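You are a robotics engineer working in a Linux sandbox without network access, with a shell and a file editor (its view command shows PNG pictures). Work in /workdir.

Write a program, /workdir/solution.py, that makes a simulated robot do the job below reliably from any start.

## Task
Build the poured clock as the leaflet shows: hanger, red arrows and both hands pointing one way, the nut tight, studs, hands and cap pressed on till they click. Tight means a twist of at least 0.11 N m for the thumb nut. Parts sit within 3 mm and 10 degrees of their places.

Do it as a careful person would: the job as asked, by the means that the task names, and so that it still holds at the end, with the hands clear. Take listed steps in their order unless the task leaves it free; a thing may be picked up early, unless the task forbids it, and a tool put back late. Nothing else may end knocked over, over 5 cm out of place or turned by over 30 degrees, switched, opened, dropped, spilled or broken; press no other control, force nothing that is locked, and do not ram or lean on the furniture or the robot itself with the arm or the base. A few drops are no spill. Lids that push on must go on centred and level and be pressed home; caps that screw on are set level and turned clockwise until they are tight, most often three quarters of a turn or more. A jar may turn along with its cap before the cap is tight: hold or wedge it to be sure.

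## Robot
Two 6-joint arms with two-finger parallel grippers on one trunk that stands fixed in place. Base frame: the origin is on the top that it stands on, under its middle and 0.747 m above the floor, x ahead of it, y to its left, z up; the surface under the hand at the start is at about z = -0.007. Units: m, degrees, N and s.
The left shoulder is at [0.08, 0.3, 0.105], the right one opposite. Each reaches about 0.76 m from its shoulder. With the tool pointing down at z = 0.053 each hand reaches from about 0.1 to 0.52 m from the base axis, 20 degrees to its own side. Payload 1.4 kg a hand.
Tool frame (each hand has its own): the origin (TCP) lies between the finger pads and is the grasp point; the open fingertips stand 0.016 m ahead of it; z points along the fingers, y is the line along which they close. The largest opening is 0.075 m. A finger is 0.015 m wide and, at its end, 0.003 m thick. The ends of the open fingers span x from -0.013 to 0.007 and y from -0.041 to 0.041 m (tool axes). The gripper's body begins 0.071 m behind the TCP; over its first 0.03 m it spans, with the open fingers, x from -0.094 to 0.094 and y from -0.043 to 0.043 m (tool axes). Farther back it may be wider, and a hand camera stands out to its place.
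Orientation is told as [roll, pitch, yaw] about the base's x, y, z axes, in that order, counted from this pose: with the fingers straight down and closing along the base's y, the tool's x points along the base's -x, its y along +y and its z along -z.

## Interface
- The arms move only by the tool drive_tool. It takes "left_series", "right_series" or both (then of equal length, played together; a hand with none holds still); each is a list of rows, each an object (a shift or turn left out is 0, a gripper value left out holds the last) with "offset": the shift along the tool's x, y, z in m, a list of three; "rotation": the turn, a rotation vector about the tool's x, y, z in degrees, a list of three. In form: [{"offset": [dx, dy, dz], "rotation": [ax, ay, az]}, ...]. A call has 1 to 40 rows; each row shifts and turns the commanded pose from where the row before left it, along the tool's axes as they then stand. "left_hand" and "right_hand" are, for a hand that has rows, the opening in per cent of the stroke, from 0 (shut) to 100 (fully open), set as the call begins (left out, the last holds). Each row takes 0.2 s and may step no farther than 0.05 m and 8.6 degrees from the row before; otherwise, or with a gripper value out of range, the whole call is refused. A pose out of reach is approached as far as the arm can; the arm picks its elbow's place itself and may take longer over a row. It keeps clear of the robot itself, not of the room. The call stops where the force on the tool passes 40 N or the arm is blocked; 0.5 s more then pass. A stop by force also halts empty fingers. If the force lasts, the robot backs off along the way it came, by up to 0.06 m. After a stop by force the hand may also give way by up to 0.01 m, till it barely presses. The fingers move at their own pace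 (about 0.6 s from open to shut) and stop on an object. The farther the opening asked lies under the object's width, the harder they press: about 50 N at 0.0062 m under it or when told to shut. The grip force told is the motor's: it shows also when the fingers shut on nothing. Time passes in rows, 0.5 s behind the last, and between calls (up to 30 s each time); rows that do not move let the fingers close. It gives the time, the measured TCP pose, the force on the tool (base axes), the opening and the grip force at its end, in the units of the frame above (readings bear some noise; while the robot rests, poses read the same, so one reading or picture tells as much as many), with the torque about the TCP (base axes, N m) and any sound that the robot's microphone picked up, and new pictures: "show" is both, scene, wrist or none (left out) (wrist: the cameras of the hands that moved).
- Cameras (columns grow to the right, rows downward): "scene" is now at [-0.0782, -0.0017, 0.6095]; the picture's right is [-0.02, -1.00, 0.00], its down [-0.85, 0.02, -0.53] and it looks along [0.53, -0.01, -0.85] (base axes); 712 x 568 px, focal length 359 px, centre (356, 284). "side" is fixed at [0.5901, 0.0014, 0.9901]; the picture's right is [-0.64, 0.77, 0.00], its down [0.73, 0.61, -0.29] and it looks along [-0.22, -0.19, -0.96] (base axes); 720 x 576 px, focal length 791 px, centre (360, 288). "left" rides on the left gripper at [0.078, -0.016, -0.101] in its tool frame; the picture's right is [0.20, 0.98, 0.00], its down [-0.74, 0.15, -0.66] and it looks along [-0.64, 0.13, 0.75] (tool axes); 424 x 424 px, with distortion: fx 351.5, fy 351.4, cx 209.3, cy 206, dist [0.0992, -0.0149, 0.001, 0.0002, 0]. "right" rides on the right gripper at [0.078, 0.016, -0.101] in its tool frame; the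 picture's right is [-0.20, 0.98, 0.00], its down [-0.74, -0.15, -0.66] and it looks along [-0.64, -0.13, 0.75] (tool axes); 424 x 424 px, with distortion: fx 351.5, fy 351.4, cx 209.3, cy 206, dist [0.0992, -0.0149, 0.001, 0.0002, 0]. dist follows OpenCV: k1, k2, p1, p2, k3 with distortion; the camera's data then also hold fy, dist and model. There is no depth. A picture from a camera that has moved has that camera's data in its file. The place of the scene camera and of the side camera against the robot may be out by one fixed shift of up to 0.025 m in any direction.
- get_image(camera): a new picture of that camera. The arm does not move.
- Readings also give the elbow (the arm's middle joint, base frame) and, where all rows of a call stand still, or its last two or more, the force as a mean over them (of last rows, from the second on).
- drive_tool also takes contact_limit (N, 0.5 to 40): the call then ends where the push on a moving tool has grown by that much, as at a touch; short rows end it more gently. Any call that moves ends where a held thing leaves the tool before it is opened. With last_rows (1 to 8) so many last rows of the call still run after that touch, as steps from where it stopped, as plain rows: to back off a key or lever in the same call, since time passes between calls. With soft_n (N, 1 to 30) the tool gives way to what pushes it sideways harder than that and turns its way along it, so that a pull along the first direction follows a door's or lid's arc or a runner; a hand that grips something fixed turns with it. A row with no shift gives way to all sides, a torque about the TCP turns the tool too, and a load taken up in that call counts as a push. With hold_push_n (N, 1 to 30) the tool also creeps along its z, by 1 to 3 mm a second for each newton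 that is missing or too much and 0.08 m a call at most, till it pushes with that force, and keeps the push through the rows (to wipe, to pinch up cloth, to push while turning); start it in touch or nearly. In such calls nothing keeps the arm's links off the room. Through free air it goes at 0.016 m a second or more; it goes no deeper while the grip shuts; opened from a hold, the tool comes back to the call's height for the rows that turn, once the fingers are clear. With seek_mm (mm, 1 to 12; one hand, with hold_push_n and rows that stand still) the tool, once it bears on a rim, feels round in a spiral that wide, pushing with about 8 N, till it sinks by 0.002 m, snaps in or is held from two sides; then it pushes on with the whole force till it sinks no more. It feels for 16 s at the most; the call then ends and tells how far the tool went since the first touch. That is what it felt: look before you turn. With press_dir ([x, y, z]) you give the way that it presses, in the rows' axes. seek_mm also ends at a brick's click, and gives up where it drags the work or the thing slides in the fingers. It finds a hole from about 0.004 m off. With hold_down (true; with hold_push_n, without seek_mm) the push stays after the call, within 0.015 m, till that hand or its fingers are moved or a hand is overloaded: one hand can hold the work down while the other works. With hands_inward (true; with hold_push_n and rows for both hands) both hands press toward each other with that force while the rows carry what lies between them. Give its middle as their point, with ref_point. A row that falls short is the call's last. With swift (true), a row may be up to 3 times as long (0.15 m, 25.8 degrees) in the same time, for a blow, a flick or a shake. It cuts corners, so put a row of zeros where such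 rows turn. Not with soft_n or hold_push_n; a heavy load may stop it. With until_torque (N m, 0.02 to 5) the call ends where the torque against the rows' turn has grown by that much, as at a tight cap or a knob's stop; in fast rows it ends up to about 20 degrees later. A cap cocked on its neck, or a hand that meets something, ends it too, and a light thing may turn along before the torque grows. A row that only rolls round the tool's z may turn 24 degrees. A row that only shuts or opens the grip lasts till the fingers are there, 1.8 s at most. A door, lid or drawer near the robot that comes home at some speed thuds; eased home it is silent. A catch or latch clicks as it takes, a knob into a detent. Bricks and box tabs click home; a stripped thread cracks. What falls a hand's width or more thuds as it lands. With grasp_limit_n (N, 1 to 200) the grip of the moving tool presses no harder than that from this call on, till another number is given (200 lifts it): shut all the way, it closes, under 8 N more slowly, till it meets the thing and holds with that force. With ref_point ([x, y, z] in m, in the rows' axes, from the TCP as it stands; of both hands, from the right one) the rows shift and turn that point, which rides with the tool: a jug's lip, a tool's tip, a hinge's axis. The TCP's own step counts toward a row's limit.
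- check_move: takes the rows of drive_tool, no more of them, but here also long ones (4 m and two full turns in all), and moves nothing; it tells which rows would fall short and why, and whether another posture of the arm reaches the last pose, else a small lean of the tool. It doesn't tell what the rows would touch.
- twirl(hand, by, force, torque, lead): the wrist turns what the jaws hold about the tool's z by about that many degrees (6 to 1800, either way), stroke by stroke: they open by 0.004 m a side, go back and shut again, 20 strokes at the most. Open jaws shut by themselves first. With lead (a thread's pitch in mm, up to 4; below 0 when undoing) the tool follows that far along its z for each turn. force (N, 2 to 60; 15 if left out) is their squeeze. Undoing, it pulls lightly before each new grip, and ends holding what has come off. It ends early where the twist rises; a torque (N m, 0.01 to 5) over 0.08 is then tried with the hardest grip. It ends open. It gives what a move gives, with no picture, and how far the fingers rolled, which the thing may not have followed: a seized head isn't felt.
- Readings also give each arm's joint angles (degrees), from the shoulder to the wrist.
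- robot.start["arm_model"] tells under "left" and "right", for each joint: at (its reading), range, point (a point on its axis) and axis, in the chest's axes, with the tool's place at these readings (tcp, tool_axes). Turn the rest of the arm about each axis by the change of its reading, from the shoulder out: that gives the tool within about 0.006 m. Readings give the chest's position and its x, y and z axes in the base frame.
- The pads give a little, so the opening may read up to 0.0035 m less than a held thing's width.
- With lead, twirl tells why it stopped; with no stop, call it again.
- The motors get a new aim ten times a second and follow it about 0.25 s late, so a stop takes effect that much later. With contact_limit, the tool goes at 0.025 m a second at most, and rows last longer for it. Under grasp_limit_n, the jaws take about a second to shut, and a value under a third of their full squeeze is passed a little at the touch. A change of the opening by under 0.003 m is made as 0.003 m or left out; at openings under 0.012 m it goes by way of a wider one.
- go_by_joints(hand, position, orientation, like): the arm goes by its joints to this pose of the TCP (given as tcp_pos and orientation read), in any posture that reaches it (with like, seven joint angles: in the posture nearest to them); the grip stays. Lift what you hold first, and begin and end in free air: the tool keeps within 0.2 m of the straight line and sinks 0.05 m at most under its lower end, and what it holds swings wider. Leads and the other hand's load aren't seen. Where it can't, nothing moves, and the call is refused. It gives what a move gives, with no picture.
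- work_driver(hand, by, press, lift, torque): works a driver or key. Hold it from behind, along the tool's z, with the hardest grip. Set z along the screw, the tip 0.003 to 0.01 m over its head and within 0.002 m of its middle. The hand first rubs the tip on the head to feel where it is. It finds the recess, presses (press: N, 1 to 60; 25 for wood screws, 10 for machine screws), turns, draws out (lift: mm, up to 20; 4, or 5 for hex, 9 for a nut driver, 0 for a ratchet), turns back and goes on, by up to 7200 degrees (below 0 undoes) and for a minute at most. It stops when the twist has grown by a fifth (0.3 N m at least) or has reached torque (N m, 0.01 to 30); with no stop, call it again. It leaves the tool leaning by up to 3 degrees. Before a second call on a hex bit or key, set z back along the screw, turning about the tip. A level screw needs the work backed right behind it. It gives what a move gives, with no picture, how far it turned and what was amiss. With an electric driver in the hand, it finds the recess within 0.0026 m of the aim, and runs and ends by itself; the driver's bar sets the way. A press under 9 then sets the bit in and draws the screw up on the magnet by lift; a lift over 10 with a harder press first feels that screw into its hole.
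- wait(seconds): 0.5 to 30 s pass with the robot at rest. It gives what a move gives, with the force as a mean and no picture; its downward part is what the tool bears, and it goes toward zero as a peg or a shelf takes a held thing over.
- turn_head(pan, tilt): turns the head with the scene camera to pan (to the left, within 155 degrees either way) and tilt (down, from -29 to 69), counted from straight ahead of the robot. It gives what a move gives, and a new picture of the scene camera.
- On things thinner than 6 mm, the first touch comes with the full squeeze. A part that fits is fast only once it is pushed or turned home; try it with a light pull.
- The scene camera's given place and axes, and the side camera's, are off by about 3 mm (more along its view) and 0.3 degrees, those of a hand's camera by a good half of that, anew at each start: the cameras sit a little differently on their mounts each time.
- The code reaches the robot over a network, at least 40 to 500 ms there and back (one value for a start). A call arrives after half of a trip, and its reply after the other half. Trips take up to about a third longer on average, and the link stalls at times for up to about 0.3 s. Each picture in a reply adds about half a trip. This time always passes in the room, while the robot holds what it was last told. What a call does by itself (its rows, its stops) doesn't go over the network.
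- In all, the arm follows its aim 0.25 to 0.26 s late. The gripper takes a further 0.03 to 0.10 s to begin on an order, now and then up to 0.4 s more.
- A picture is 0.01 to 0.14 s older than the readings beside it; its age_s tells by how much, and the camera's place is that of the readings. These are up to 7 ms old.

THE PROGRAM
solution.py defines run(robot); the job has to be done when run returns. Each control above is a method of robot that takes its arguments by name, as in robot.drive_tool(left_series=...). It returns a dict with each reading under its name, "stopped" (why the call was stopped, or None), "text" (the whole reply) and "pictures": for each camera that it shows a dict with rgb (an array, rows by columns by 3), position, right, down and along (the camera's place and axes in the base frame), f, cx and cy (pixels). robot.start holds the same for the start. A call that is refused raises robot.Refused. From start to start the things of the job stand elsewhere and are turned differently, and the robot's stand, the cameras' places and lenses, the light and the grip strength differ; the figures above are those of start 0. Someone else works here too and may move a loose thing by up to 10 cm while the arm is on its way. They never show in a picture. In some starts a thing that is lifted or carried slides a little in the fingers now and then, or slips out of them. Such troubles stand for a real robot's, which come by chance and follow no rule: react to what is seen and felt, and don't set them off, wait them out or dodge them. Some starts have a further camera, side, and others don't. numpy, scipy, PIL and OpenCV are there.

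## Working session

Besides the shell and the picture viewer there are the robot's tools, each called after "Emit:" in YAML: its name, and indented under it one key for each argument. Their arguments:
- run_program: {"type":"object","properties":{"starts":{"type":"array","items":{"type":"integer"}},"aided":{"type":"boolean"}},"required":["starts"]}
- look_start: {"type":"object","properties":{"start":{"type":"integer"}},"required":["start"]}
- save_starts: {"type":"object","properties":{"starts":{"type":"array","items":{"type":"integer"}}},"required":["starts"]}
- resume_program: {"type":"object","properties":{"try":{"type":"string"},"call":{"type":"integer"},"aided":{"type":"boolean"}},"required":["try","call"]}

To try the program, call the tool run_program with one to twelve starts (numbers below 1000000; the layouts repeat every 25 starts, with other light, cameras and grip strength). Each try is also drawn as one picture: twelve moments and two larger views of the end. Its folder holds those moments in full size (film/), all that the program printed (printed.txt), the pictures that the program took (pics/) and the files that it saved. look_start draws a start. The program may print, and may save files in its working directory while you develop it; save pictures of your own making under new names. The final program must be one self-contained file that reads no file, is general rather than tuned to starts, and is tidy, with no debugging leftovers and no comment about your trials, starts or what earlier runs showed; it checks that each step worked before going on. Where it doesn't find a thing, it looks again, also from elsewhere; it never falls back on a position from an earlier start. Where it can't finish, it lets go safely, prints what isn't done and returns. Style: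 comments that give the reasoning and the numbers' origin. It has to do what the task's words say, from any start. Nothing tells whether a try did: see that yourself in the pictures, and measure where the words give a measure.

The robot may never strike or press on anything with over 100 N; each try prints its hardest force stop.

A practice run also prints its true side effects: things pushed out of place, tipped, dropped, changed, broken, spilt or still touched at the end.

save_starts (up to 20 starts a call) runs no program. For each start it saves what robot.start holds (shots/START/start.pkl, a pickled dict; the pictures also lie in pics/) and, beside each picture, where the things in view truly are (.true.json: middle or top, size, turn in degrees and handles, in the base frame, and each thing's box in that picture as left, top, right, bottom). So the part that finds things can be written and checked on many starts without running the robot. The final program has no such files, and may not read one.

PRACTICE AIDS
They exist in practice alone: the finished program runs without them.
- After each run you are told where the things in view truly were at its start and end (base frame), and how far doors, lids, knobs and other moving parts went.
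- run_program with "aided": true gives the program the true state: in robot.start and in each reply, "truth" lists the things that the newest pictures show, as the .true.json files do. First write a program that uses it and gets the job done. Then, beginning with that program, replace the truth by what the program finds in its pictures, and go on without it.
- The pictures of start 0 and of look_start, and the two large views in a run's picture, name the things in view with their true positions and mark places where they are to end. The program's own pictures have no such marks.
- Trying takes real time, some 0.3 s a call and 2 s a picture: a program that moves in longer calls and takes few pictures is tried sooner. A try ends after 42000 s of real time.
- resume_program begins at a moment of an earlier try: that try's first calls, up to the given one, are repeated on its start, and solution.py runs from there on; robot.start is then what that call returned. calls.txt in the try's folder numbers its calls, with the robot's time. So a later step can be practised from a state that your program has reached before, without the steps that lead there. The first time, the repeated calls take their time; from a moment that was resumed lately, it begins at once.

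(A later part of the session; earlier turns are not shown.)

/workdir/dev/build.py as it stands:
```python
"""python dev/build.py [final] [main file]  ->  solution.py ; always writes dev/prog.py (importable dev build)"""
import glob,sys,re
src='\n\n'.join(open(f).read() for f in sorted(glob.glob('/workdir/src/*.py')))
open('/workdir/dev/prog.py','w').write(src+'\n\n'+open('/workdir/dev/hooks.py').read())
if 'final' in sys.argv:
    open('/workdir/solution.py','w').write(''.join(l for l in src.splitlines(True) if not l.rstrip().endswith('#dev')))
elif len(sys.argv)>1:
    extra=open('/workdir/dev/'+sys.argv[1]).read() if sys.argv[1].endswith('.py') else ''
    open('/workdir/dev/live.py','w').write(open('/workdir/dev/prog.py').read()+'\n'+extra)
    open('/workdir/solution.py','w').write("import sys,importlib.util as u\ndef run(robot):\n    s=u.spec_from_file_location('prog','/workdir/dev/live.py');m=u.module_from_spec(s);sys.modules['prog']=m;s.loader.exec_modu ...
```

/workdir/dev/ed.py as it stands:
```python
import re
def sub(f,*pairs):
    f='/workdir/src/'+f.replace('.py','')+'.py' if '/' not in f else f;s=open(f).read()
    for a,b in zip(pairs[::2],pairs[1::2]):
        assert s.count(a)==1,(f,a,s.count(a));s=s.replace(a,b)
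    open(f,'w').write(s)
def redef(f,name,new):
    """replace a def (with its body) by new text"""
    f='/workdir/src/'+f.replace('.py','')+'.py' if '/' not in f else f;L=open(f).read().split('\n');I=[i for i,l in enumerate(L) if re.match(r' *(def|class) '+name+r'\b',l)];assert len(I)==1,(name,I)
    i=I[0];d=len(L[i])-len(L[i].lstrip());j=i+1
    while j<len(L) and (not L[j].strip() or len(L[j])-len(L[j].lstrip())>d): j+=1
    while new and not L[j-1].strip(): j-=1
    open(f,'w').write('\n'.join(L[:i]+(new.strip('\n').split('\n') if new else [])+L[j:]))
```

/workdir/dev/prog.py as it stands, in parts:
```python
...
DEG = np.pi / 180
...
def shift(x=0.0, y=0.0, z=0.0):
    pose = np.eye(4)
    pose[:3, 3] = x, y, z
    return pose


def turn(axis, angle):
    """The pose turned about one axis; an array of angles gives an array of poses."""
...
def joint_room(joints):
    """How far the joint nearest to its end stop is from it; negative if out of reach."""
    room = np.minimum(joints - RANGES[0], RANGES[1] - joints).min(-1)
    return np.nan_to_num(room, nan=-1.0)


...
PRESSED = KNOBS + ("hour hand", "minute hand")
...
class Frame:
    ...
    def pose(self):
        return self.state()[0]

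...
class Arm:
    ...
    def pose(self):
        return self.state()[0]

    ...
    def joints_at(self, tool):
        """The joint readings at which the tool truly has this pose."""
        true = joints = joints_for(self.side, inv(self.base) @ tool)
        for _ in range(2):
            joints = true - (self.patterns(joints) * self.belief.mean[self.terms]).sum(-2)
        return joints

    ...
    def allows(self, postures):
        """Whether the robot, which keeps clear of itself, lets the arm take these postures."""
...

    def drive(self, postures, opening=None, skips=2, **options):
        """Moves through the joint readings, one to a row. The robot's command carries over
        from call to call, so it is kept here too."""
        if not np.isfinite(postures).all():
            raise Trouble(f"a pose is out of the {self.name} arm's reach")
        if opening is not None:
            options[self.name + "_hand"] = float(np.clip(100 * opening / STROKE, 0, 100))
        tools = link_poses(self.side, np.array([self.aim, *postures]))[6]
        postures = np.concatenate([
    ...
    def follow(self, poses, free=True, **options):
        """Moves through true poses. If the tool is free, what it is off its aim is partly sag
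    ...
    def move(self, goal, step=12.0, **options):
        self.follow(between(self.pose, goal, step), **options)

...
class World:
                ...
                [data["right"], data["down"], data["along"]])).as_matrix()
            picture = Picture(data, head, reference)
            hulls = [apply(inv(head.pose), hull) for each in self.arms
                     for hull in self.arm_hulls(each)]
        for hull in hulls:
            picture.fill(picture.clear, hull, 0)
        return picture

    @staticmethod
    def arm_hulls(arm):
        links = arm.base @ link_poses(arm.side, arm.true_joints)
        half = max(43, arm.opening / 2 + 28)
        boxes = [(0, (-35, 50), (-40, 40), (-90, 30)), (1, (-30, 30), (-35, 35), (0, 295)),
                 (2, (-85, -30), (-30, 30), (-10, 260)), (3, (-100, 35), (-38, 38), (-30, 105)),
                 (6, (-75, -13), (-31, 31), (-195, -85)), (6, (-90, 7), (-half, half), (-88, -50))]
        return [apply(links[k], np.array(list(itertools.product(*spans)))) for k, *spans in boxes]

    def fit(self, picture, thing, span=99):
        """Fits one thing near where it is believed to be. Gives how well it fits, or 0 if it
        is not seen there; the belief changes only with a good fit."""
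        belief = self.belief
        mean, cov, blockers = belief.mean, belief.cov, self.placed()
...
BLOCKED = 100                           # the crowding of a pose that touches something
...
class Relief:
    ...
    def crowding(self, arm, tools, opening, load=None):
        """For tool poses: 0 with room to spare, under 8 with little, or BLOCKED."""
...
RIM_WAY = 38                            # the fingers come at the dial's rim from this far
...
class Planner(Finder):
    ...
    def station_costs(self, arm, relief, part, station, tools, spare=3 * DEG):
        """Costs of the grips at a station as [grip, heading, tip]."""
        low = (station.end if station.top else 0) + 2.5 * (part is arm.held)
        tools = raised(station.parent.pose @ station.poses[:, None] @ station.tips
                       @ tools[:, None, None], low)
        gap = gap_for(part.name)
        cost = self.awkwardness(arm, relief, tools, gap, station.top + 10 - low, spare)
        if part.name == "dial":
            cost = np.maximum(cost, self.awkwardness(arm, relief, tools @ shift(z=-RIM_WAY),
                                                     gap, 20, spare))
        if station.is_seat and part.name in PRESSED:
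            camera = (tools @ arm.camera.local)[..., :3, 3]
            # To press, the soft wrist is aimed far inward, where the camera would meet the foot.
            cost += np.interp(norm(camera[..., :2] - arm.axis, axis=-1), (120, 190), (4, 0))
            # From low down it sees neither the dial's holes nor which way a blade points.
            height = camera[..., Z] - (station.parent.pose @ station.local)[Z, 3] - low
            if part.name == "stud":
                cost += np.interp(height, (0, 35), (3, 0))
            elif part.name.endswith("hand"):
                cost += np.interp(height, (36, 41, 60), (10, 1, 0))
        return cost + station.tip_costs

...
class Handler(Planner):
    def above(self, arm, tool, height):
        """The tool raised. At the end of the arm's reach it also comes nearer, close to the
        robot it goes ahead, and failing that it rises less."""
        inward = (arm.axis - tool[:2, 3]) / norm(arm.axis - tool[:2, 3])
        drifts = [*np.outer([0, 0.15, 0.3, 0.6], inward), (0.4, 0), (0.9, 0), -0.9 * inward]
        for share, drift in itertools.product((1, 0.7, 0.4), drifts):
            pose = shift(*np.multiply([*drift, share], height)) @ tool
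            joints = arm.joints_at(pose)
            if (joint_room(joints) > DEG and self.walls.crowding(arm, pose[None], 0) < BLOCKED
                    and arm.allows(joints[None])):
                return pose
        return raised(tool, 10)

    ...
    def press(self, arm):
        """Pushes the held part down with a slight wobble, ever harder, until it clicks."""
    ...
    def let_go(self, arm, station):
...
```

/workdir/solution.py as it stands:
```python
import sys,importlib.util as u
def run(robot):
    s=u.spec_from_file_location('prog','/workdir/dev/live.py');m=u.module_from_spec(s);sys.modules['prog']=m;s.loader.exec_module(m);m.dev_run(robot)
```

```bash
cd /workdir/dev; ./E <<'X'
from ed import *
sub('j_handling','''        if station.is_seat and part.name in PRESSED:
            self.press(arm)
        self.let_go(arm, station)
''','''        if station.is_seat and part.name in PRESSED:
            self.press(arm)
        elif station.is_seat and part.name == "dial":
            arm.follow([arm.pose], False)       # a push left on at the rim would tip the clock
        self.let_go(arm, station)
''','''    @staticmethod
    def back_out(arm):
        """Draws the lower finger from under the dial; if it rose, it would lever the clock up."""
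        ahead = arm.pose[:2, Z] / norm(arm.pose[:2, Z])
        arm.move(shift(*-RIM_WAY * ahead, -1) @ arm.pose, 6, free=False)
''','''    def back_out(self, arm):
        """Draws the lower finger from under the dial; if it rose, it would lever the clock up.
        It goes straight back, or aslant if the robot's body is in the way."""
        outward = (arm.pose - self.kit["dial"].pose)[:, 3]
        ways = [-arm.pose[:, Z], *turn(Z, np.array([25, -25, 50, -50]) * DEG) @ outward]
        goals = [shift(*RIM_WAY * way[:2] / norm(way[:2]), -1) @ arm.pose for way in ways]
        arm.move(next(filter(arm.can_reach, goals), goals[0]), 6, free=False)
''','''            joints = arm.joints_at(pose)
            if (joint_room(joints) > DEG and self.walls.crowding(arm, pose[None], 0) < BLOCKED
                    and arm.allows(joints[None])):
                return pose
''','''            if arm.can_reach(pose) and self.walls.crowding(arm, pose[None], 0) < BLOCKED:
                return pose
''')
sub('e_arm','''    def drive(self, postures, opening=None''','''    def can_reach(self, tool):
        joints = self.joints_at(tool)
        return joint_room(joints) > DEG and self.allows(joints[None])

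    def drive(self, postures, opening=None''')
X
python build.py run; rm -rf ../runs/094_*/ov ../runs/094_*/ck ../runs/094_*/pics; find /workdir -type f | wc -l
```

```text
2407
```

Emit:
run_program:
  starts: [164,165,170,155,156,157,158,173,174,175,176,177]
  aided: true

```text
start 164: the program ran to its end; ended at 1228 s after 806 calls; force stops 0; side effects: none; picture: runs/096_start164/film.png
truly, at the start (base frame, m): clock holder middle [0.269, 0.113, 0.011], turned 23.0 degrees; clock movement middle [0.102, 0.07, 0.023], turned 118.0 degrees; steel hanger middle [0.347, -0.124, 0.013], turned -94.0 degrees; rubber washer middle [0.208, -0.115, 0.014], turned 176.0 degrees; poured dial middle [0.262, 0.315, 0.032], turned -170.0 degrees; steel washer middle [0.205, -0.165, 0.013], turned 176.0 degrees; thumb nut middle [0.202, -0.215, 0.017], turned 176.0 degrees; hour stud middle [0.125, -0.248, 0.001], turned -57.0 degrees; hour stud middle [0.106, -0.061, 0.001], turned -60.0 degrees; hour stud middle [0.456, -0.123, 0.001], turned -143.0 degrees; hour stud middle [0.466, -0.031, 0.001], turned 3.0 degrees; hour hand middle [0.36, -0.19, 0.016], turned 86.0 degrees; minute hand middle [0.343, -0.239, 0.016], turned 86.0 degrees; red cap middle [0.421, 0.049, 0.001], turned 73.0 degrees; wooden puck middle [0.262, 0.315, 0.012], turned 150.0 degrees; parts board middle [0.289, -0.18, 0.007], turned -94.0 degrees
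truly, at the end (base frame, m): clock holder middle [0.269, 0.113, 0.011], turned 23.0 degrees; clock movement middle [0.275, 0.101, 0.035], turned 23.0 degrees; steel hanger middle [0.266, 0.123, 0.024], turned 23.0 degrees; rubber washer middle [0.276, 0.101, 0.026], turned -152.0 degrees; poured dial middle [0.276, 0.101, 0.03], turned 23.0 degrees; steel washer middle [0.276, 0.101, 0.033], turned 160.0 degrees; thumb nut middle [0.275, 0.101, 0.038], turned -145.0 degrees; hour stud middle [0.253, 0.156, 0.035], turned -151.0 degrees; hour stud middle [0.331, 0.124, 0.035], turned -15.0 degrees; hour stud middle [0.299, 0.046, 0.035], turned -100.0 degrees; hour stud middle [0.221, 0.078, 0.035], turned 57.0 degrees; hour hand middle [0.269, 0.116, 0.049], turned 23.0 degrees; minute hand middle [0.263, 0.129, 0.055], turned 23.0 degrees; red cap middle [0.275, 0.101, 0.065], turned 86.0 degrees; wooden puck middle [0.263, 0.313, 0.012], turned 151.0 degrees; parts board middle [0.289, -0.18, 0.007], turned -94.0 degrees
The clock is built.

start 165: the program ran to its end; ended at 919 s after 594 calls; force stops 0; side effects: none; picture: runs/096_start165/film.png
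truly, at the start (base frame, m): clock holder middle [0.384, 0.128, 0.01], turned -176.0 degrees; clock movement middle [0.238, 0.183, 0.022], turned 179.0 degrees; steel hanger middle [0.428, -0.045, 0.012], turned -83.0 degrees; rubber washer middle [0.29, -0.062, 0.013], turned -173.0 degrees; poured dial middle [0.384, 0.403, 0.031], turned -109.0 degrees; steel washer middle [0.296, -0.111, 0.013], turned -173.0 degrees; thumb nut middle [0.302, -0.161, 0.016], turned -173.0 degrees; hour stud middle [0.408, -0.268, 0.001], turned -96.0 degrees; hour stud middle [0.285, -0.211, 0.009], turned 128.0 degrees; hour stud middle [0.458, -0.199, 0.001], turned -154.0 degrees; hour stud middle [0.31, -0.246, 0.001], turned -77.0 degrees; hour hand middle [0.454, -0.107, 0.015], turned 97.0 degrees; minute hand middle [0.446, -0.158, 0.015], turned 97.0 degrees; red cap middle [0.158, 0.28, 0.0], turned -79.0 degrees; wooden puck middle [0.384, 0.403, 0.011], turned -149.0 degrees; parts board middle [0.382, -0.111, 0.006], turned -83.0 degrees
truly, at the end (base frame, m): clock holder middle [0.384, 0.128, 0.01], turned -176.0 degrees; clock movement middle [0.383, 0.14, 0.034], turned -176.0 degrees; steel hanger middle [0.386, 0.117, 0.023], turned -175.0 degrees; rubber washer middle [0.384, 0.141, 0.025], turned -145.0 degrees; poured dial middle [0.384, 0.141, 0.029], turned -175.0 degrees; steel washer middle [0.384, 0.141, 0.033], turned -141.0 degrees; thumb nut middle [0.383, 0.14, 0.037], turned -151.0 degrees; hour stud middle [0.389, 0.081, 0.034], turned -59.0 degrees; hour stud middle [0.379, 0.201, 0.034], turned -177.0 degrees; hour stud middle [0.444, 0.146, 0.034], turned 171.0 degrees; hour stud middle [0.324, 0.136, 0.034], turned -32.0 degrees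; hour hand middle [0.385, 0.124, 0.048], turned -176.0 degrees; minute hand middle [0.386, 0.11, 0.054], turned -175.0 degrees; red cap middle [0.383, 0.14, 0.064], turned 116.0 degrees; wooden puck middle [0.384, 0.403, 0.011], turned -149.0 degrees; parts board middle [0.382, -0.111, 0.006], turned -83.0 degrees
The clock is built.

start 170: the program ran to its end; ended at 1182 s after 709 calls; force stops 0; side effects: none; picture: runs/096_start170/film.png
truly, at the start (base frame, m): clock holder middle [0.496, -0.216, 0.014], turned -40.0 degrees; clock movement middle [0.148, -0.194, 0.026], turned 162.0 degrees; steel hanger middle [0.615, -0.357, 0.016], turned -44.0 degrees; rubber washer middle [0.518, -0.457, 0.017], turned -134.0 degrees; poured dial middle [0.3, -0.035, 0.035], turned -72.0 degrees; steel washer middle [0.554, -0.492, 0.016], turned -134.0 degrees; thumb nut middle [0.59, -0.527, 0.019], turned -134.0 degrees; hour stud middle [0.66, -0.251, 0.004], turned -15.0 degrees; hour stud middle [0.361, -0.185, 0.004], turned -158.0 degrees; hour stud middle [0.731, -0.499, 0.004], turned -61.0 degrees; hour stud middle [0.647, -0.299, 0.004], turned 136.0 degrees; hour hand middle [0.674, -0.39, 0.019], turned 136.0 degrees; minute hand middle [0.7, -0.435, 0.019], turned 136.0 degrees; red cap middle [0.293, -0.258, 0.003], turned 109.0 degrees; leaflet middle [0.578, 0.024, 0.13], turned -43.0 degrees
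truly, at the end (base frame, m): clock holder middle [0.496, -0.216, 0.014], turned -40.0 degrees; clock movement middle [0.487, -0.226, 0.038], turned -40.0 degrees; steel hanger middle [0.501, -0.207, 0.027], turned -36.0 degrees; rubber washer middle [0.487, -0.226, 0.029], turned -103.0 degrees; poured dial middle [0.486, -0.226, 0.033], turned -40.0 degrees; steel washer middle [0.487, -0.226, 0.036], turned -102.0 degrees; thumb nut middle [0.487, -0.226, 0.041], turned -119.0 degrees; hour stud middle [0.447, -0.272, 0.038], turned -55.0 degrees; hour stud middle [0.44, -0.187, 0.038], turned -166.0 degrees; hour stud middle [0.525, -0.18, 0.038], turned -10.0 degrees; hour stud middle [0.532, -0.265, 0.038], turned 114.0 degrees; hour hand middle [0.498, -0.213, 0.051], turned -40.0 degrees; minute hand middle [0.506, -0.203, 0.058], turned -40.0 degrees; red cap middle [0.487, -0.226, 0.067], turned -141.0 degrees
The clock is built.

start 155: the program ran to its end; ended at 1154 s after 678 calls; force stops 0; side effects: none; picture: runs/096_start155/film.png
truly, at the start (base frame, m): clock holder middle [0.343, 0.05, 0.011], turned 71.0 degrees; clock movement middle [0.141, 0.056, 0.023], turned -71.0 degrees; steel hanger middle [0.37, -0.14, 0.013], turned -80.0 degrees; rubber washer middle [0.233, -0.164, 0.014], turned -170.0 degrees; poured dial middle [0.355, 0.321, 0.032], turned -172.0 degrees; steel washer middle [0.242, -0.213, 0.014], turned -170.0 degrees; thumb nut middle [0.251, -0.263, 0.017], turned -170.0 degrees; hour stud middle [0.333, -0.221, 0.009], turned -79.0 degrees; hour stud middle [0.119, 0.138, 0.002], turned 83.0 degrees; hour stud middle [0.114, -0.037, 0.002], turned -140.0 degrees; hour stud middle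 [0.132, -0.107, 0.002], turned -28.0 degrees; hour hand middle [0.399, -0.201, 0.016], turned 100.0 degrees; minute hand middle [0.394, -0.252, 0.016], turned 100.0 degrees; red cap middle [0.061, -0.057, 0.001], turned 136.0 degrees; wooden puck middle [0.355, 0.321, 0.012], turned 148.0 degrees; parts board middle [0.328, -0.208, 0.007], turned -80.0 degrees
truly, at the end (base frame, m): clock holder middle [0.343, 0.05, 0.011], turned 71.0 degrees; clock movement middle [0.354, 0.046, 0.035], turned 71.0 degrees; steel hanger middle [0.332, 0.055, 0.024], turned 70.0 degrees; rubber washer middle [0.354, 0.046, 0.026], turned -162.0 degrees; poured dial middle [0.354, 0.046, 0.03], turned 65.0 degrees; thumb nut middle [0.354, 0.046, 0.038], turned -123.0 degrees; hour stud middle [0.378, 0.101, 0.036], turned 48.0 degrees; hour stud middle [0.408, 0.021, 0.035], turned 98.0 degrees; hour stud middle [0.299, 0.071, 0.035], turned -105.0 degrees; hour stud middle [0.329, -0.008, 0.035], turned -52.0 degrees; hour hand middle [0.339, 0.052, 0.049], turned 72.0 degrees; minute hand middle [0.325, 0.056, 0.055], turned 71.0 degrees; red cap middle [0.354, 0.046, 0.065], turned -163.0 degrees; wooden puck middle [0.354, 0.321, 0.012], turned 148.0 degrees; parts board middle [0.328, -0.208, 0.007], turned -80.0 degrees
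The clock is built.

start 156: the program ran to its end; ended at 1055 s after 713 calls; force stops 1, the hardest at 40 N; side effects: none; picture: runs/096_start156/film.png
truly, at the start (base frame, m): clock holder middle [0.374, -0.222, 0.012], turned -104.0 degrees; clock movement middle [0.147, -0.108, 0.024], turned -165.0 degrees; steel hanger middle [0.361, -0.406, 0.014], turned -86.0 degrees; rubber washer middle [0.222, -0.416, 0.015], turned -176.0 degrees; poured dial middle [0.411, 0.094, 0.033], turned -151.0 degrees; steel washer middle [0.226, -0.465, 0.014], turned -176.0 degrees; thumb nut middle [0.229, -0.515, 0.017], turned -176.0 degrees; hour stud middle [0.476, -0.092, 0.002], turned 31.0 degrees; hour stud middle [0.501, -0.398, 0.002], turned -65.0 degrees; hour stud middle [0.153, -0.184, 0.002], turned 38.0 degrees; hour stud middle [0.262, -0.468, 0.01], turned 173.0 degrees; hour hand middle [0.383, -0.469, 0.017], turned 94.0 degrees; minute hand middle [0.373, -0.52, 0.017], turned 94.0 degrees; red cap middle [0.415, -0.076, 0.001], turned -137.0 degrees; parts board middle [0.311, -0.469, 0.008], turned -86.0 degrees
truly, at the end (base frame, m): clock holder middle [0.374, -0.222, 0.012], turned -104.0 degrees; clock movement middle [0.361, -0.219, 0.036], turned -104.0 degrees; steel hanger middle [0.385, -0.225, 0.025], turned -104.0 degrees; rubber washer middle [0.361, -0.22, 0.027], turned -129.0 degrees; poured dial middle [0.361, -0.219, 0.031], turned -105.0 degrees; steel washer middle [0.362, -0.22, 0.034], turned -117.0 degrees; thumb nut middle [0.361, -0.219, 0.039], turned -121.0 degrees; hour stud middle [0.376, -0.161, 0.036], turned 27.0 degrees; hour stud middle [0.346, -0.277, 0.036], turned -59.0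 degrees; hour stud middle [0.419, -0.234, 0.036], turned -156.0 degrees; hour stud middle [0.303, -0.204, 0.036], turned -171.0 degrees; hour hand middle [0.377, -0.223, 0.049], turned -105.0 degrees; minute hand middle [0.39, -0.227, 0.056], turned -105.0 degrees; red cap middle [0.361, -0.219, 0.065], turned -151.0 degrees; parts board middle [0.311, -0.469, 0.008], turned -86.0 degrees; wooden puck middle [0.411, 0.094, 0.013], turned 169.0 degrees
the stud is not seen where it should be
the right arm stopped: stopped in row 2 (right hand): the force on the tool passed its limit at 40 N (the readings are from after the stop); the commanded pose is now the measured one
The clock is built.

start 157: the program ran to its end; ended at 998 s after 644 calls; force stops 0; side effects: none; picture: runs/096_start157/film.png
truly, at the start (base frame, m): clock holder middle [0.426, -0.153, 0.016], turned -138.0 degrees; clock movement middle [0.242, -0.241, 0.028], turned -112.0 degrees; steel hanger middle [0.588, -0.256, 0.018], turned -42.0 degrees; rubber washer middle [0.495, -0.359, 0.019], turned -132.0 degrees; poured dial middle [0.235, -0.045, 0.037], turned -129.0 degrees; steel washer middle [0.533, -0.393, 0.019], turned -132.0 degrees; thumb nut middle [0.57, -0.426, 0.022], turned -132.0 degrees; hour stud middle [0.418, -0.369, 0.007], turned 12.0 degrees; hour stud middle [0.509, -0.441, 0.007], turned 48.0 degrees; hour stud middle [0.624, -0.156, 0.007], turned 19.0 degrees; hour stud middle [0.629, -0.481, 0.007], turned 15.0 degrees; hour hand middle [0.649, -0.286, 0.021], turned 138.0 degrees; minute hand middle [0.676, -0.33, 0.021], turned 138.0 degrees; red cap middle [0.423, -0.423, 0.006], turned -112.0 degrees; parts board middle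 [0.597, -0.336, 0.012], turned -42.0 degrees; wooden puck middle [0.235, -0.045, 0.017], turned -169.0 degrees
truly, at the end (base frame, m): clock holder middle [0.426, -0.153, 0.016], turned -138.0 degrees; clock movement middle [0.417, -0.145, 0.04], turned -138.0 degrees; steel hanger middle [0.434, -0.161, 0.029], turned -136.0 degrees; rubber washer middle [0.417, -0.145, 0.031], turned -100.0 degrees; poured dial middle [0.417, -0.146, 0.035], turned -138.0 degrees; steel washer middle [0.417, -0.145, 0.039], turned -91.0 degrees; thumb nut middle [0.417, -0.145, 0.043], turned -106.0 degrees; hour stud middle [0.377, -0.102, 0.04], turned 55.0 degrees; hour stud middle [0.462, -0.105, 0.04], turned 37.0 degrees; hour stud middle [0.373, -0.186, 0.04], turned 31.0 degrees; hour stud middle [0.458, -0.19, 0.04], turned 48.0 degrees; hour hand middle [0.428, -0.157, 0.054], turned -138.0 degrees; minute hand middle [0.437, -0.168, 0.06], turned -139.0 degrees; red cap middle [0.417, -0.145, 0.07], turned -1.0 degrees; wooden puck middle [0.235, -0.045, 0.017], turned -169.0 degrees
The clock is built.

start 158: the program ran to its end; ended at 998 s after 616 calls; force stops 0; side effects: none; picture: runs/096_start158/film.png
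truly, at the start (base frame, m): clock holder middle [0.405, 0.092, 0.009], turned 176.0 degrees; clock movement middle [0.23, 0.154, 0.021], turned 48.0 degrees; steel hanger middle [0.484, -0.106, 0.011], turned -91.0 degrees; rubber washer middle [0.345, -0.104, 0.012], turned 179.0 degrees; poured dial middle [0.446, 0.36, 0.03], turned -112.0 degrees; steel washer middle [0.344, -0.154, 0.012], turned 179.0 degrees; thumb nut middle [0.343, -0.204, 0.015], turned 179.0 degrees; hour stud middle [0.388, -0.297, 0.0], turned 80.0 degrees; hour stud middle [0.255, -0.199, 0.0], turned -146.0 degrees; hour stud middle [0.391, -0.264, 0.0], turned 133.0 degrees; hour stud middle [0.17, 0.034, 0.0], turned 35.0 degrees; hour hand middle [0.501, -0.172, 0.014], turned 89.0 degrees; minute hand middle [0.486, -0.222, 0.014], turned 89.0 degrees; red cap middle [0.416, -0.039, -0.001], turned -144.0 degrees; wooden puck middle [0.446, 0.36, 0.01], turned -152.0 degrees; parts board middle [0.429, -0.166, 0.005], turned -91.0 degrees
truly, at the end (base frame, m): clock holder middle [0.405, 0.092, 0.009], turned 176.0 degrees; clock movement middle [0.406, 0.105, 0.033], turned 176.0 degrees; steel hanger middle [0.405, 0.081, 0.022], turned 177.0 degrees; rubber washer middle [0.405, 0.104, 0.024], turned -165.0 degrees; poured dial middle [0.405, 0.106, 0.028], turned 176.0 degrees; steel washer middle [0.406, 0.105, 0.032], turned -149.0 degrees; thumb nut middle [0.406, 0.105, 0.036], turned -156.0 degrees; hour stud middle [0.465, 0.102, 0.033], turned 127.0 degrees; hour stud middle [0.402, 0.046, 0.033], turned -119.0 degrees; hour stud middle [0.346, 0.109, 0.033], turned 137.0 degrees; hour stud middle [0.409, 0.165, 0.033], turned 81.0 degrees; hour hand middle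 [0.405, 0.089, 0.047], turned 175.0 degrees; minute hand middle [0.404, 0.075, 0.053], turned 176.0 degrees; red cap middle [0.406, 0.105, 0.063], turned -138.0 degrees; wooden puck middle [0.446, 0.36, 0.01], turned -152.0 degrees; parts board middle [0.429, -0.166, 0.005], turned -91.0 degrees
The clock is built.

start 173: the program ran to its end; ended at 1194 s after 719 calls; force stops 0; side effects: none; picture: runs/096_start173/film.png
truly, at the start (base frame, m): clock holder middle [0.204, 0.092, 0.01], turned 126.0 degrees; clock movement middle [0.215, -0.202, 0.022], turned -38.0 degrees; steel hanger middle [0.391, -0.296, 0.012], turned -92.0 degrees; rubber washer middle [0.252, -0.292, 0.013], turned 178.0 degrees; poured dial middle [0.408, 0.194, 0.031], turned -153.0 degrees; steel washer middle [0.251, -0.342, 0.012], turned 178.0 degrees; thumb nut middle [0.249, -0.392, 0.015], turned 178.0 degrees; hour stud middle [0.168, -0.283, 0.0], turned 148.0 degrees; hour stud middle [0.462, -0.376, 0.0], turned 91.0 degrees; hour stud middle [0.345, -0.486, 0.0], turned 125.0 degrees; hour hand middle [0.407, -0.362, 0.015], turned 88.0 degrees; minute hand middle [0.391, -0.411, 0.015], turned 88.0 degrees; red cap middle [0.302, -0.209, -0.001], turned 98.0 degrees; parts board middle [0.335, -0.354, 0.006], turned -92.0 degrees; leaflet middle [0.627, -0.086, 0.126], turned -92.0 degrees
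truly, at the end (base frame, m): clock holder middle [0.204, 0.092, 0.01], turned 126.0 degrees; clock movement middle [0.214, 0.099, 0.034], turned 126.0 degrees; steel hanger middle [0.197, 0.083, 0.023], turned 130.0 degrees; rubber washer middle [0.215, 0.099, 0.025], turned -106.0 degrees; poured dial middle [0.215, 0.099, 0.029], turned 128.0 degrees; steel washer middle [0.215, 0.099, 0.032], turned -94.0 degrees; thumb nut middle [0.214, 0.099, 0.037], turned -96.0 degrees; hour stud middle [0.251, 0.051, 0.034], turned 156.0 degrees; hour stud middle [0.262, 0.135, 0.034], turned 168.0 degrees; hour stud middle [0.178, 0.146, 0.034], turned -76.0 degrees; hour hand middle [0.201, 0.089, 0.047], turned 126.0 degrees; minute hand middle [0.19, 0.081, 0.054], turned 126.0 degrees; red cap middle [0.214, 0.099, 0.063], turned 44.0 degrees; parts board middle [0.335, -0.354, 0.006], turned -92.0 degrees; wooden puck middle [0.409, 0.193, 0.011], turned 167.0 degrees
The clock is built.

start 174: the program ran to its end; ended at 1112 s after 682 calls; force stops 0; side effects: none; picture: runs/096_start174/film.png
truly, at the start (base frame, m): clock holder middle [0.33, 0.068, 0.011], turned -89.0 degrees; clock movement middle [0.178, 0.04, 0.023], turned -99.0 degrees; steel hanger middle [0.302, -0.122, 0.013], turned -97.0 degrees; rubber washer middle [0.164, -0.105, 0.014], turned 173.0 degrees; poured dial middle [0.354, 0.282, 0.032], turned -139.0 degrees; steel washer middle [0.158, -0.155, 0.014], turned 173.0 degrees; thumb nut middle [0.152, -0.205, 0.017], turned 173.0 degrees; hour stud middle [0.463, 0.079, 0.002], turned -76.0 degrees; hour stud middle [0.474, -0.12, 0.002], turned -106.0 degrees; hour stud middle [0.445, -0.015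, 0.002], turned -25.0 degrees; hour stud middle [0.089, 0.036, 0.002], turned -79.0 degrees; hour hand middle [0.312, -0.188, 0.016], turned 83.0 degrees; minute hand middle [0.292, -0.236, 0.016], turned 83.0 degrees; red cap middle [0.209, 0.26, 0.001], turned -178.0 degrees; wooden puck middle [0.354, 0.282, 0.012], turned -179.0 degrees; parts board middle [0.241, -0.175, 0.007], turned -97.0 degrees
truly, at the end (base frame, m): clock holder middle [0.33, 0.068, 0.011], turned -89.0 degrees; clock movement middle [0.317, 0.068, 0.035], turned -88.0 degrees; steel hanger middle [0.342, 0.068, 0.024], turned -89.0 degrees; rubber washer middle [0.318, 0.068, 0.026], turned -155.0 degrees; poured dial middle [0.318, 0.067, 0.03], turned -89.0 degrees; steel washer middle [0.318, 0.068, 0.034], turned -158.0 degrees; thumb nut middle [0.317, 0.068, 0.038], turned -40.0 degrees; hour stud middle [0.317, 0.127, 0.035], turned -53.0 degrees; hour stud middle [0.319, 0.008, 0.035], turned -63.0 degrees; hour stud middle [0.258, 0.066, 0.035], turned -14.0 degrees; hour stud middle [0.378, 0.069, 0.035], turned -67.0 degrees; hour hand middle [0.334, 0.068, 0.049], turned -89.0 degrees; minute hand middle [0.348, 0.068, 0.055], turned -90.0 degrees; red cap middle [0.317, 0.068, 0.065], turned 124.0 degrees; wooden puck middle [0.354, 0.281, 0.012], turned -179.0 degrees; parts board middle [0.241, -0.175, 0.007], turned -97.0 degrees
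the stud is not seen where it should be
The clock is built.

start 175: the program ran to its end; ended at 940 s after 634 calls; force stops 0; side effects: none; picture: runs/096_start175/film.png
truly, at the start (base frame, m): clock holder middle [0.371, 0.011, 0.01], turned -53.0 degrees; clock movement middle [0.315, -0.196, 0.022], turned -53.0 degrees; steel hanger middle [0.57, -0.124, 0.012], turned -48.0 degrees; rubber washer middle [0.467, -0.217, 0.013], turned -138.0 degrees; poured dial middle [0.213, -0.055, 0.031], turned -116.0 degrees; steel washer middle [0.5, -0.254, 0.012], turned -138.0 degrees; thumb nut middle [0.534, -0.291, 0.015], turned -138.0 degrees; hour stud middle [0.638, -0.319, 0.0], turned 139.0 degrees; hour stud middle [0.446, -0.341, 0.0], turned 168.0 degrees; hour stud middle [0.555, -0.325, 0.008], turned 13.0 degrees; hour stud middle [0.401, -0.176, 0.0], turned 38.0 degrees; hour hand middle [0.627, -0.16, 0.015], turned 132.0 degrees; minute hand middle [0.65, -0.207, 0.015], turned 132.0 degrees; red cap middle [0.269, -0.144, -0.001], turned -133.0 degrees; parts board middle [0.57, -0.205, 0.006], turned -48.0 degrees; wooden puck middle [0.213, -0.055, 0.011], turned -156.0 degrees
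truly, at the end (base frame, m): clock holder middle [0.371, 0.011, 0.01], turned -53.0 degrees; clock movement middle [0.361, 0.003, 0.034], turned -54.0 degrees; steel hanger middle [0.38, 0.018, 0.023], turned -56.0 degrees; rubber washer middle [0.361, 0.004, 0.025], turned -117.0 degrees; poured dial middle [0.361, 0.004, 0.029], turned -57.0 degrees; steel washer middle [0.361, 0.004, 0.032], turned -100.0 degrees; thumb nut middle [0.361, 0.003, 0.037], turned -101.0 degrees; hour stud middle [0.394, -0.047, 0.034], turned 172.0 degrees; hour stud middle [0.328, 0.054, 0.034], turned -129.0 degrees; hour stud middle [0.411, 0.036, 0.034], turned 56.0 degrees; hour stud middle [0.311, -0.029, 0.034], turned 62.0 degrees; hour hand middle [0.374, 0.013, 0.047], turned -54.0 degrees; minute hand middle [0.385, 0.022, 0.054], turned -53.0 degrees; red cap middle [0.361, 0.003, 0.063], turned 123.0 degrees; wooden puck middle [0.213, -0.054, 0.011], turned -156.0 degrees
The clock is built.

start 176: the program ran to its end; ended at 1239 s after 777 calls; force stops 0; side effects: none; picture: runs/096_start176/film.png
truly, at the start (base frame, m): clock holder middle [0.33, 0.126, 0.015], turned -28.0 degrees; clock movement middle [0.136, 0.09, 0.027], turned 42.0 degrees; steel hanger middle [0.27, -0.088, 0.017], turned -80.0 degrees; rubber washer middle [0.133, -0.111, 0.018], turned -170.0 degrees; poured dial middle [0.252, 0.389, 0.036], turned -116.0 degrees; steel washer middle [0.142, -0.161, 0.018], turned -170.0 degrees; thumb nut middle [0.15, -0.21, 0.021], turned -170.0 degrees; hour stud middle [0.448, -0.043, 0.006], turned 27.0 degrees; hour stud middle [0.345, -0.11, 0.005], turned -81.0 degrees; hour stud middle [0.153, 0.012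, 0.006], turned -6.0 degrees; hour stud middle [0.233, -0.287, 0.006], turned -136.0 degrees; hour hand middle [0.299, -0.149, 0.02], turned 100.0 degrees; minute hand middle [0.293, -0.201, 0.02], turned 100.0 degrees; red cap middle [0.135, 0.195, 0.005], turned 170.0 degrees; wooden puck middle [0.252, 0.389, 0.016], turned -156.0 degrees; leaflet middle [0.568, 0.141, 0.131], turned -84.0 degrees
truly, at the end (base frame, m): clock holder middle [0.33, 0.126, 0.015], turned -28.0 degrees; clock movement middle [0.324, 0.115, 0.039], turned -28.0 degrees; steel hanger middle [0.334, 0.137, 0.028], turned -22.0 degrees; rubber washer middle [0.325, 0.115, 0.03], turned -110.0 degrees; poured dial middle [0.324, 0.116, 0.034], turned -30.0 degrees; steel washer middle [0.325, 0.115, 0.038], turned -91.0 degrees; thumb nut middle [0.324, 0.115, 0.042], turned -15.0 degrees; hour stud middle [0.294, 0.064, 0.039], turned 76.0 degrees; hour stud middle [0.376, 0.085, 0.039], turned -49.0 degrees; hour stud middle [0.354, 0.167, 0.039], turned 44.0 degrees; hour stud middle [0.272, 0.146, 0.039], turned -47.0 degrees; hour hand middle [0.332, 0.13, 0.053], turned -27.0 degrees; minute hand middle [0.338, 0.142, 0.059], turned -28.0 degrees; red cap middle [0.324, 0.115, 0.069], turned 162.0 degrees; wooden puck middle [0.252, 0.388, 0.016], turned -156.0 degrees; parts board middle [0.227, -0.156, 0.011], turned -80.0 degrees
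The clock is built.

start 177: the program ran to its end; ended at 876 s after 581 calls; force stops 0; side effects: none; picture: runs/096_start177/film.png
truly, at the start (base frame, m): clock holder middle [0.427, 0.157, 0.009], turned -171.0 degrees; clock movement middle [0.168, 0.162, 0.021], turned -47.0 degrees; steel hanger middle [0.454, -0.034, 0.011], turned -79.0 degrees; rubber washer middle [0.318, -0.06, 0.012], turned -169.0 degrees; poured dial middle [0.372, 0.362, 0.03], turned -127.0 degrees; steel washer middle [0.327, -0.109, 0.011], turned -169.0 degrees; thumb nut middle [0.337, -0.159, 0.014], turned -169.0 degrees; hour stud middle [0.164, 0.044, -0.001], turned 60.0 degrees; hour stud middle [0.278, 0.028, -0.001], turned -88.0 degrees; hour stud middle [0.563, -0.126, -0.001], turned 179.0 degrees; hour stud middle [0.423, 0.029, -0.001], turned 87.0 degrees; hour hand middle [0.484, -0.095, 0.013], turned 101.0 degrees; minute hand middle [0.48, -0.146, 0.013], turned 101.0 degrees; red cap middle [0.282, 0.157, -0.002], turned -28.0 degrees; wooden puck middle [0.372, 0.362, 0.01], turned -167.0 degrees; parts board middle [0.413, -0.103, 0.005], turned -79.0 degrees
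truly, at the end (base frame, m): clock holder middle [0.427, 0.157, 0.009], turned -171.0 degrees; clock movement middle [0.425, 0.17, 0.033], turned -171.0 degrees; steel hanger middle [0.428, 0.145, 0.022], turned -174.0 degrees; rubber washer middle [0.426, 0.169, 0.024], turned -141.0 degrees; poured dial middle [0.426, 0.169, 0.028], turned -173.0 degrees; steel washer middle [0.424, 0.17, 0.031], turned -138.0 degrees; thumb nut middle [0.425, 0.17, 0.036], turned -142.0 degrees; hour stud middle [0.485, 0.176, 0.033], turned 116.0 degrees; hour stud middle [0.419, 0.229, 0.033], turned -51.0 degrees; hour stud middle [0.433, 0.11, 0.033], turned -155.0 degrees; hour stud middle [0.366, 0.162, 0.033], turned 105.0 degrees; hour hand middle [0.428, 0.154, 0.046], turned -171.0 degrees; minute hand middle [0.43, 0.14, 0.053], turned -170.0 degrees; red cap middle [0.425, 0.17, 0.062], turned -19.0 degrees; wooden puck middle [0.372, 0.362, 0.01], turned -167.0 degrees; parts board middle [0.412, -0.103, 0.005], turned -79.0 degrees
The clock is built.
```

```bash
cd /workdir; grep -n -B22 -A16 "TROUBLE the right arm stopped" runs/096_start156/log.txt | cut -c1-210
```

```text
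724-  c598 r 5r at [ 418.7 -241.2   50.2] lag [-21.6  -6.5 -32.8] F [0. 0. 7.] op 10.3   
725-  c599 r 5r at [ 418.3 -242.2   48.9] lag [-30.  -14.3 -54.3] F [ 1.  0. 13.] op 10.3   
726-  c600 r 5r at [ 418.8 -244.2   47.1] lag [-39.8 -22.2 -73.6] F [ 3.  1. 19.] op 10.3   {'heard': 'snap'}
727-   press 20 True 171
728-  c601 r 8r at [ 420.5 -243.4   51.3] lag [-0.1 -1.1 -2.4] F [-1.  1. -0.] op 10.3   
729-  c602 r 3r at [ 420.  -243.6   49. ] lag [-0.9  0.2 -3.1] F [-0.  1.  0.] op 25.4 {'right_hand': 33.333333333333336}  
730-  c603 r 7r at [ 420.9 -244.3   86.1] lag [0.2 0.1 2.5] F [-0. -0. -1.] op 25.4   
731-   p201:  dial(188 0.85 0.6 m4.0) thum(86 0.97 0.4 m0.5) hold!(73 0.59 0.8 m3.5) stud(37 1.00 0.4 m1.4) move(31 0.87 0.5 m0.6) stud(34 1.00 0.0 m0.6)
732-   TRUE stud [ 419. -234.   36.] z [29. 43.] yaw -157.0 tilt 0 | est [ 421.7 -229.9   35.8] yaw 84.9 tilt 0.2
733-== put stud call 604 real 1344s cpu 75s
734-plan hour hand right lean 4 way 16 tip 0 cost 2.8 pick 0.4 1 stations
735-  c605 r 10r at [ 403.7 -464.3   62.4] lag [-1.7 -4.2  1.7] F [ 4. -2.  1.] op 34.4 {'right_hand': 45.333333333333336}  
736-   p202:  boar(250 0.89 0.9 m1.8) hour(105 0.98 0.9 m1.1) minu(81 0.94 0.9 m0.5)
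737-  c607 r 3r at [ 399.9 -467.    41.8] lag [ 0.1 -1.6 -3.8] F [-0.  0.  1.] op 26.3 {'right_hand': 34.666666666666664}  
738-   p203:  boar(224 0.83 0.9 m0.9) hour(102 0.98 0.7 m0.2) minu(49 0.90 0.9 m0.2)
739-  c609 r 2r at [ 400.  -467.3   30.4] lag [ 1.1 -0.9 -2.5] F [-2.  2.  0.] op 26.3   
740-   p204:  boar(207 0.84 0.9 m0.8) hour(92 0.99 0.7 m0.9) minu(49 0.96 0.9 m0.1)
741-   miss [2.26 0.46 0.54]
742-  c611 r 2r at [ 402.5 -467.6   30.8] lag [ 1.5 -1.  -0.5] F [-2.  1. -1.] op 26.3   
743-   p205:  boar(209 0.89 0.9 m1.5) hour(91 0.96 0.6 m2.3) minu(58 0.97 0.9 m1.2)
744-   miss [0.38 1.47 0.32]
745-  c613 r 3r at [ 402.2 -468.1   33.5] lag [ 0.4  0.2 -2.6] F [ 3. -2.  1.] op 14.0 {'grasp_limit_n': 200, 'right_hand': 0.0} stopped in row 2 (right hand): the force on the tool passed its limit at 40 N (th
746:TROUBLE the right arm stopped: stopped in row 2 (right hand): the force on the tool passed its limit at 40 N (the readings are from after the stop); the commanded pose is now the measured one
747-== trouble call 613 real 1352s cpu 76s
748-  c614 r 3r at [ 401.3 -467.9   31.5] lag [1.1 0.  1.8] F [-1.  0. -1.] op 27.2 {'right_hand': 34.666666666666664}  {'stops so far': '1, the hardest at 40 N'}
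749-  c615 r 11r at [ 400.2 -468.2   88.7] lag [ 1.2 -0.8  6.8] F [-1.  0. -2.] op 27.2   {'stops so far': '1, the hardest at 40 N'}
750-  c616 r 20r at [ 323.2 -230.7  142.6] lag [-3.3  1.2  3.2] F [1. 0. 1.] op 74.9 {'right_hand': 100.0}  {'stops so far': '1, the hardest at 40 N'}
751-   p206:  dial(244 0.91 0.9 m1.8) hold(117 0.66 0.8 m4.2) thum(67 0.91 0.9 m0.8) stud(35 0.94 0.7 m1.7) stud(31 0.90 0.9 m1.7) stud(23 1.00 0.6 m0.8) move(24 0.88 0.5 m0.6)
752-  c618 r 10r at [ 269.5 -434.   140.9] lag [-0.8  1.   0.7] F [ 0. -1.  0.] op 74.9 {'right_hand': 100.0}  {'stops so far': '1, the hardest at 40 N'}
753-   p207:  boar(475 0.96 0.9 m0.5) minu(86 0.97 0.9 m0.2) hour!(70 0.37 0.2 m0.1) hour(73 0.97 0.8 m6.2)*
754-  c620 r 6r at [ 382.2 -470.3   71.3] lag [ 4.7 -0.4 -0.6] F [-1.  1. -1.] op 74.9 {'right_hand': 100.0}  {'stops so far': '1, the hardest at 40 N'}
755-   p208:  boar(198 0.96 0.9 m1.5) minu(131 0.91 1.0 m0.2) hour(106 0.96 0.8 m2.1)
756-plan hour hand right lean 8 way 11 tip 0 cost 2.2 pick 0.4 1 stations
757-  c622 r 17r at [ 401.9 -464.4   59.7] lag [-1.9 -1.3  2.1] F [ 1. -1.  1.] op 33.7 {'right_hand': 45.333333333333336}  {'stops so far': '1, the hardest at 40 N'}
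758-   p209:  boar(283 0.95 0.9 m0.8) hour(105 1.00 0.4 m0.9) minu(84 0.96 0.9 m0.5)
759-  c624 r 3r at [ 402.6 -465.9   40.8] lag [-1.   0.1 -2. ] F [-0.  0.  0.] op 25.6 {'right_hand': 34.666666666666664}  {'stops so far': '1, the hardest at 40 N'}
760-   p210:  boar(245 0.95 0.9 m0.7) hour(101 0.98 0.3 m0.7) minu(73 0.97 0.9 m0.6)
761-  c626 r 2r at [ 402.3 -465.9   30.6] lag [-0.6  0.8 -1.6] F [ 0. -1.  0.] op 25.6   {'stops so far': '1, the hardest at 40 N'}
762-   p211:  boar(230 0.93 0.9 m0.5) hour(102 0.97 0.2 m0.6) minu(63 0.92 0.9 m0.4)
```

```bash
cd /workdir/runs; grep -H "TROUBLE.*passed its limit" 0[5-9]*/log.txt | sed -E 's/\/log.txt:TROUBLE the (left|right) arm stopped: stopped in//; s/\(the readings.*//' | cut -c1-140; echo; for f in 08[5-9]*/log.txt 09*/log.txt; do grep -H TROUBLE $f | cut -c1-110; done | sed 's/\/log.txt:TROUBLE//' | uniq -c
```

```text
091_start150 row 18 (left hand): the force on the tool passed its limit at 40 N 
096_start156 row 2 (right hand): the force on the tool passed its limit at 40 N 

      1 086_start110 the holder is not seen where it should be
      1 086_start122 no hand can take the stud
      1 086_start122 the fingers did not close on the stud
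      1 086_start123 the left arm stopped: stopped in row 3 (left hand): the held thing left the tool;
      2 089_start127 the holder is not seen where it should be
      1 089_start127 the hour hand does not go into its place
      1 089_start128 the fingers did not close on the stud
      1 089_start129 the movement is not seen where it should be
      1 091_start131 the movement is not seen where it should be
      1 091_start140 the right arm stopped: stopped in row 19 (right hand): the held thing left the to
      1 091_start150 the left arm stopped: stopped in row 18 (left hand): the force on the tool passed
      1 094_start164 the right arm fell short: the arm would meet the robot's body
      3 094_start164 the dial is nowhere to be seen
      2 094_start170 the fingers did not close on the stud
      2 094_start170 no hand can take the stud
      1 096_start156 the stud is not seen where it should be
      1 096_start156 the right arm stopped: stopped in row 2 (right hand): the force on the tool passe
      1 096_start174 the stud is not seen where it should be
```

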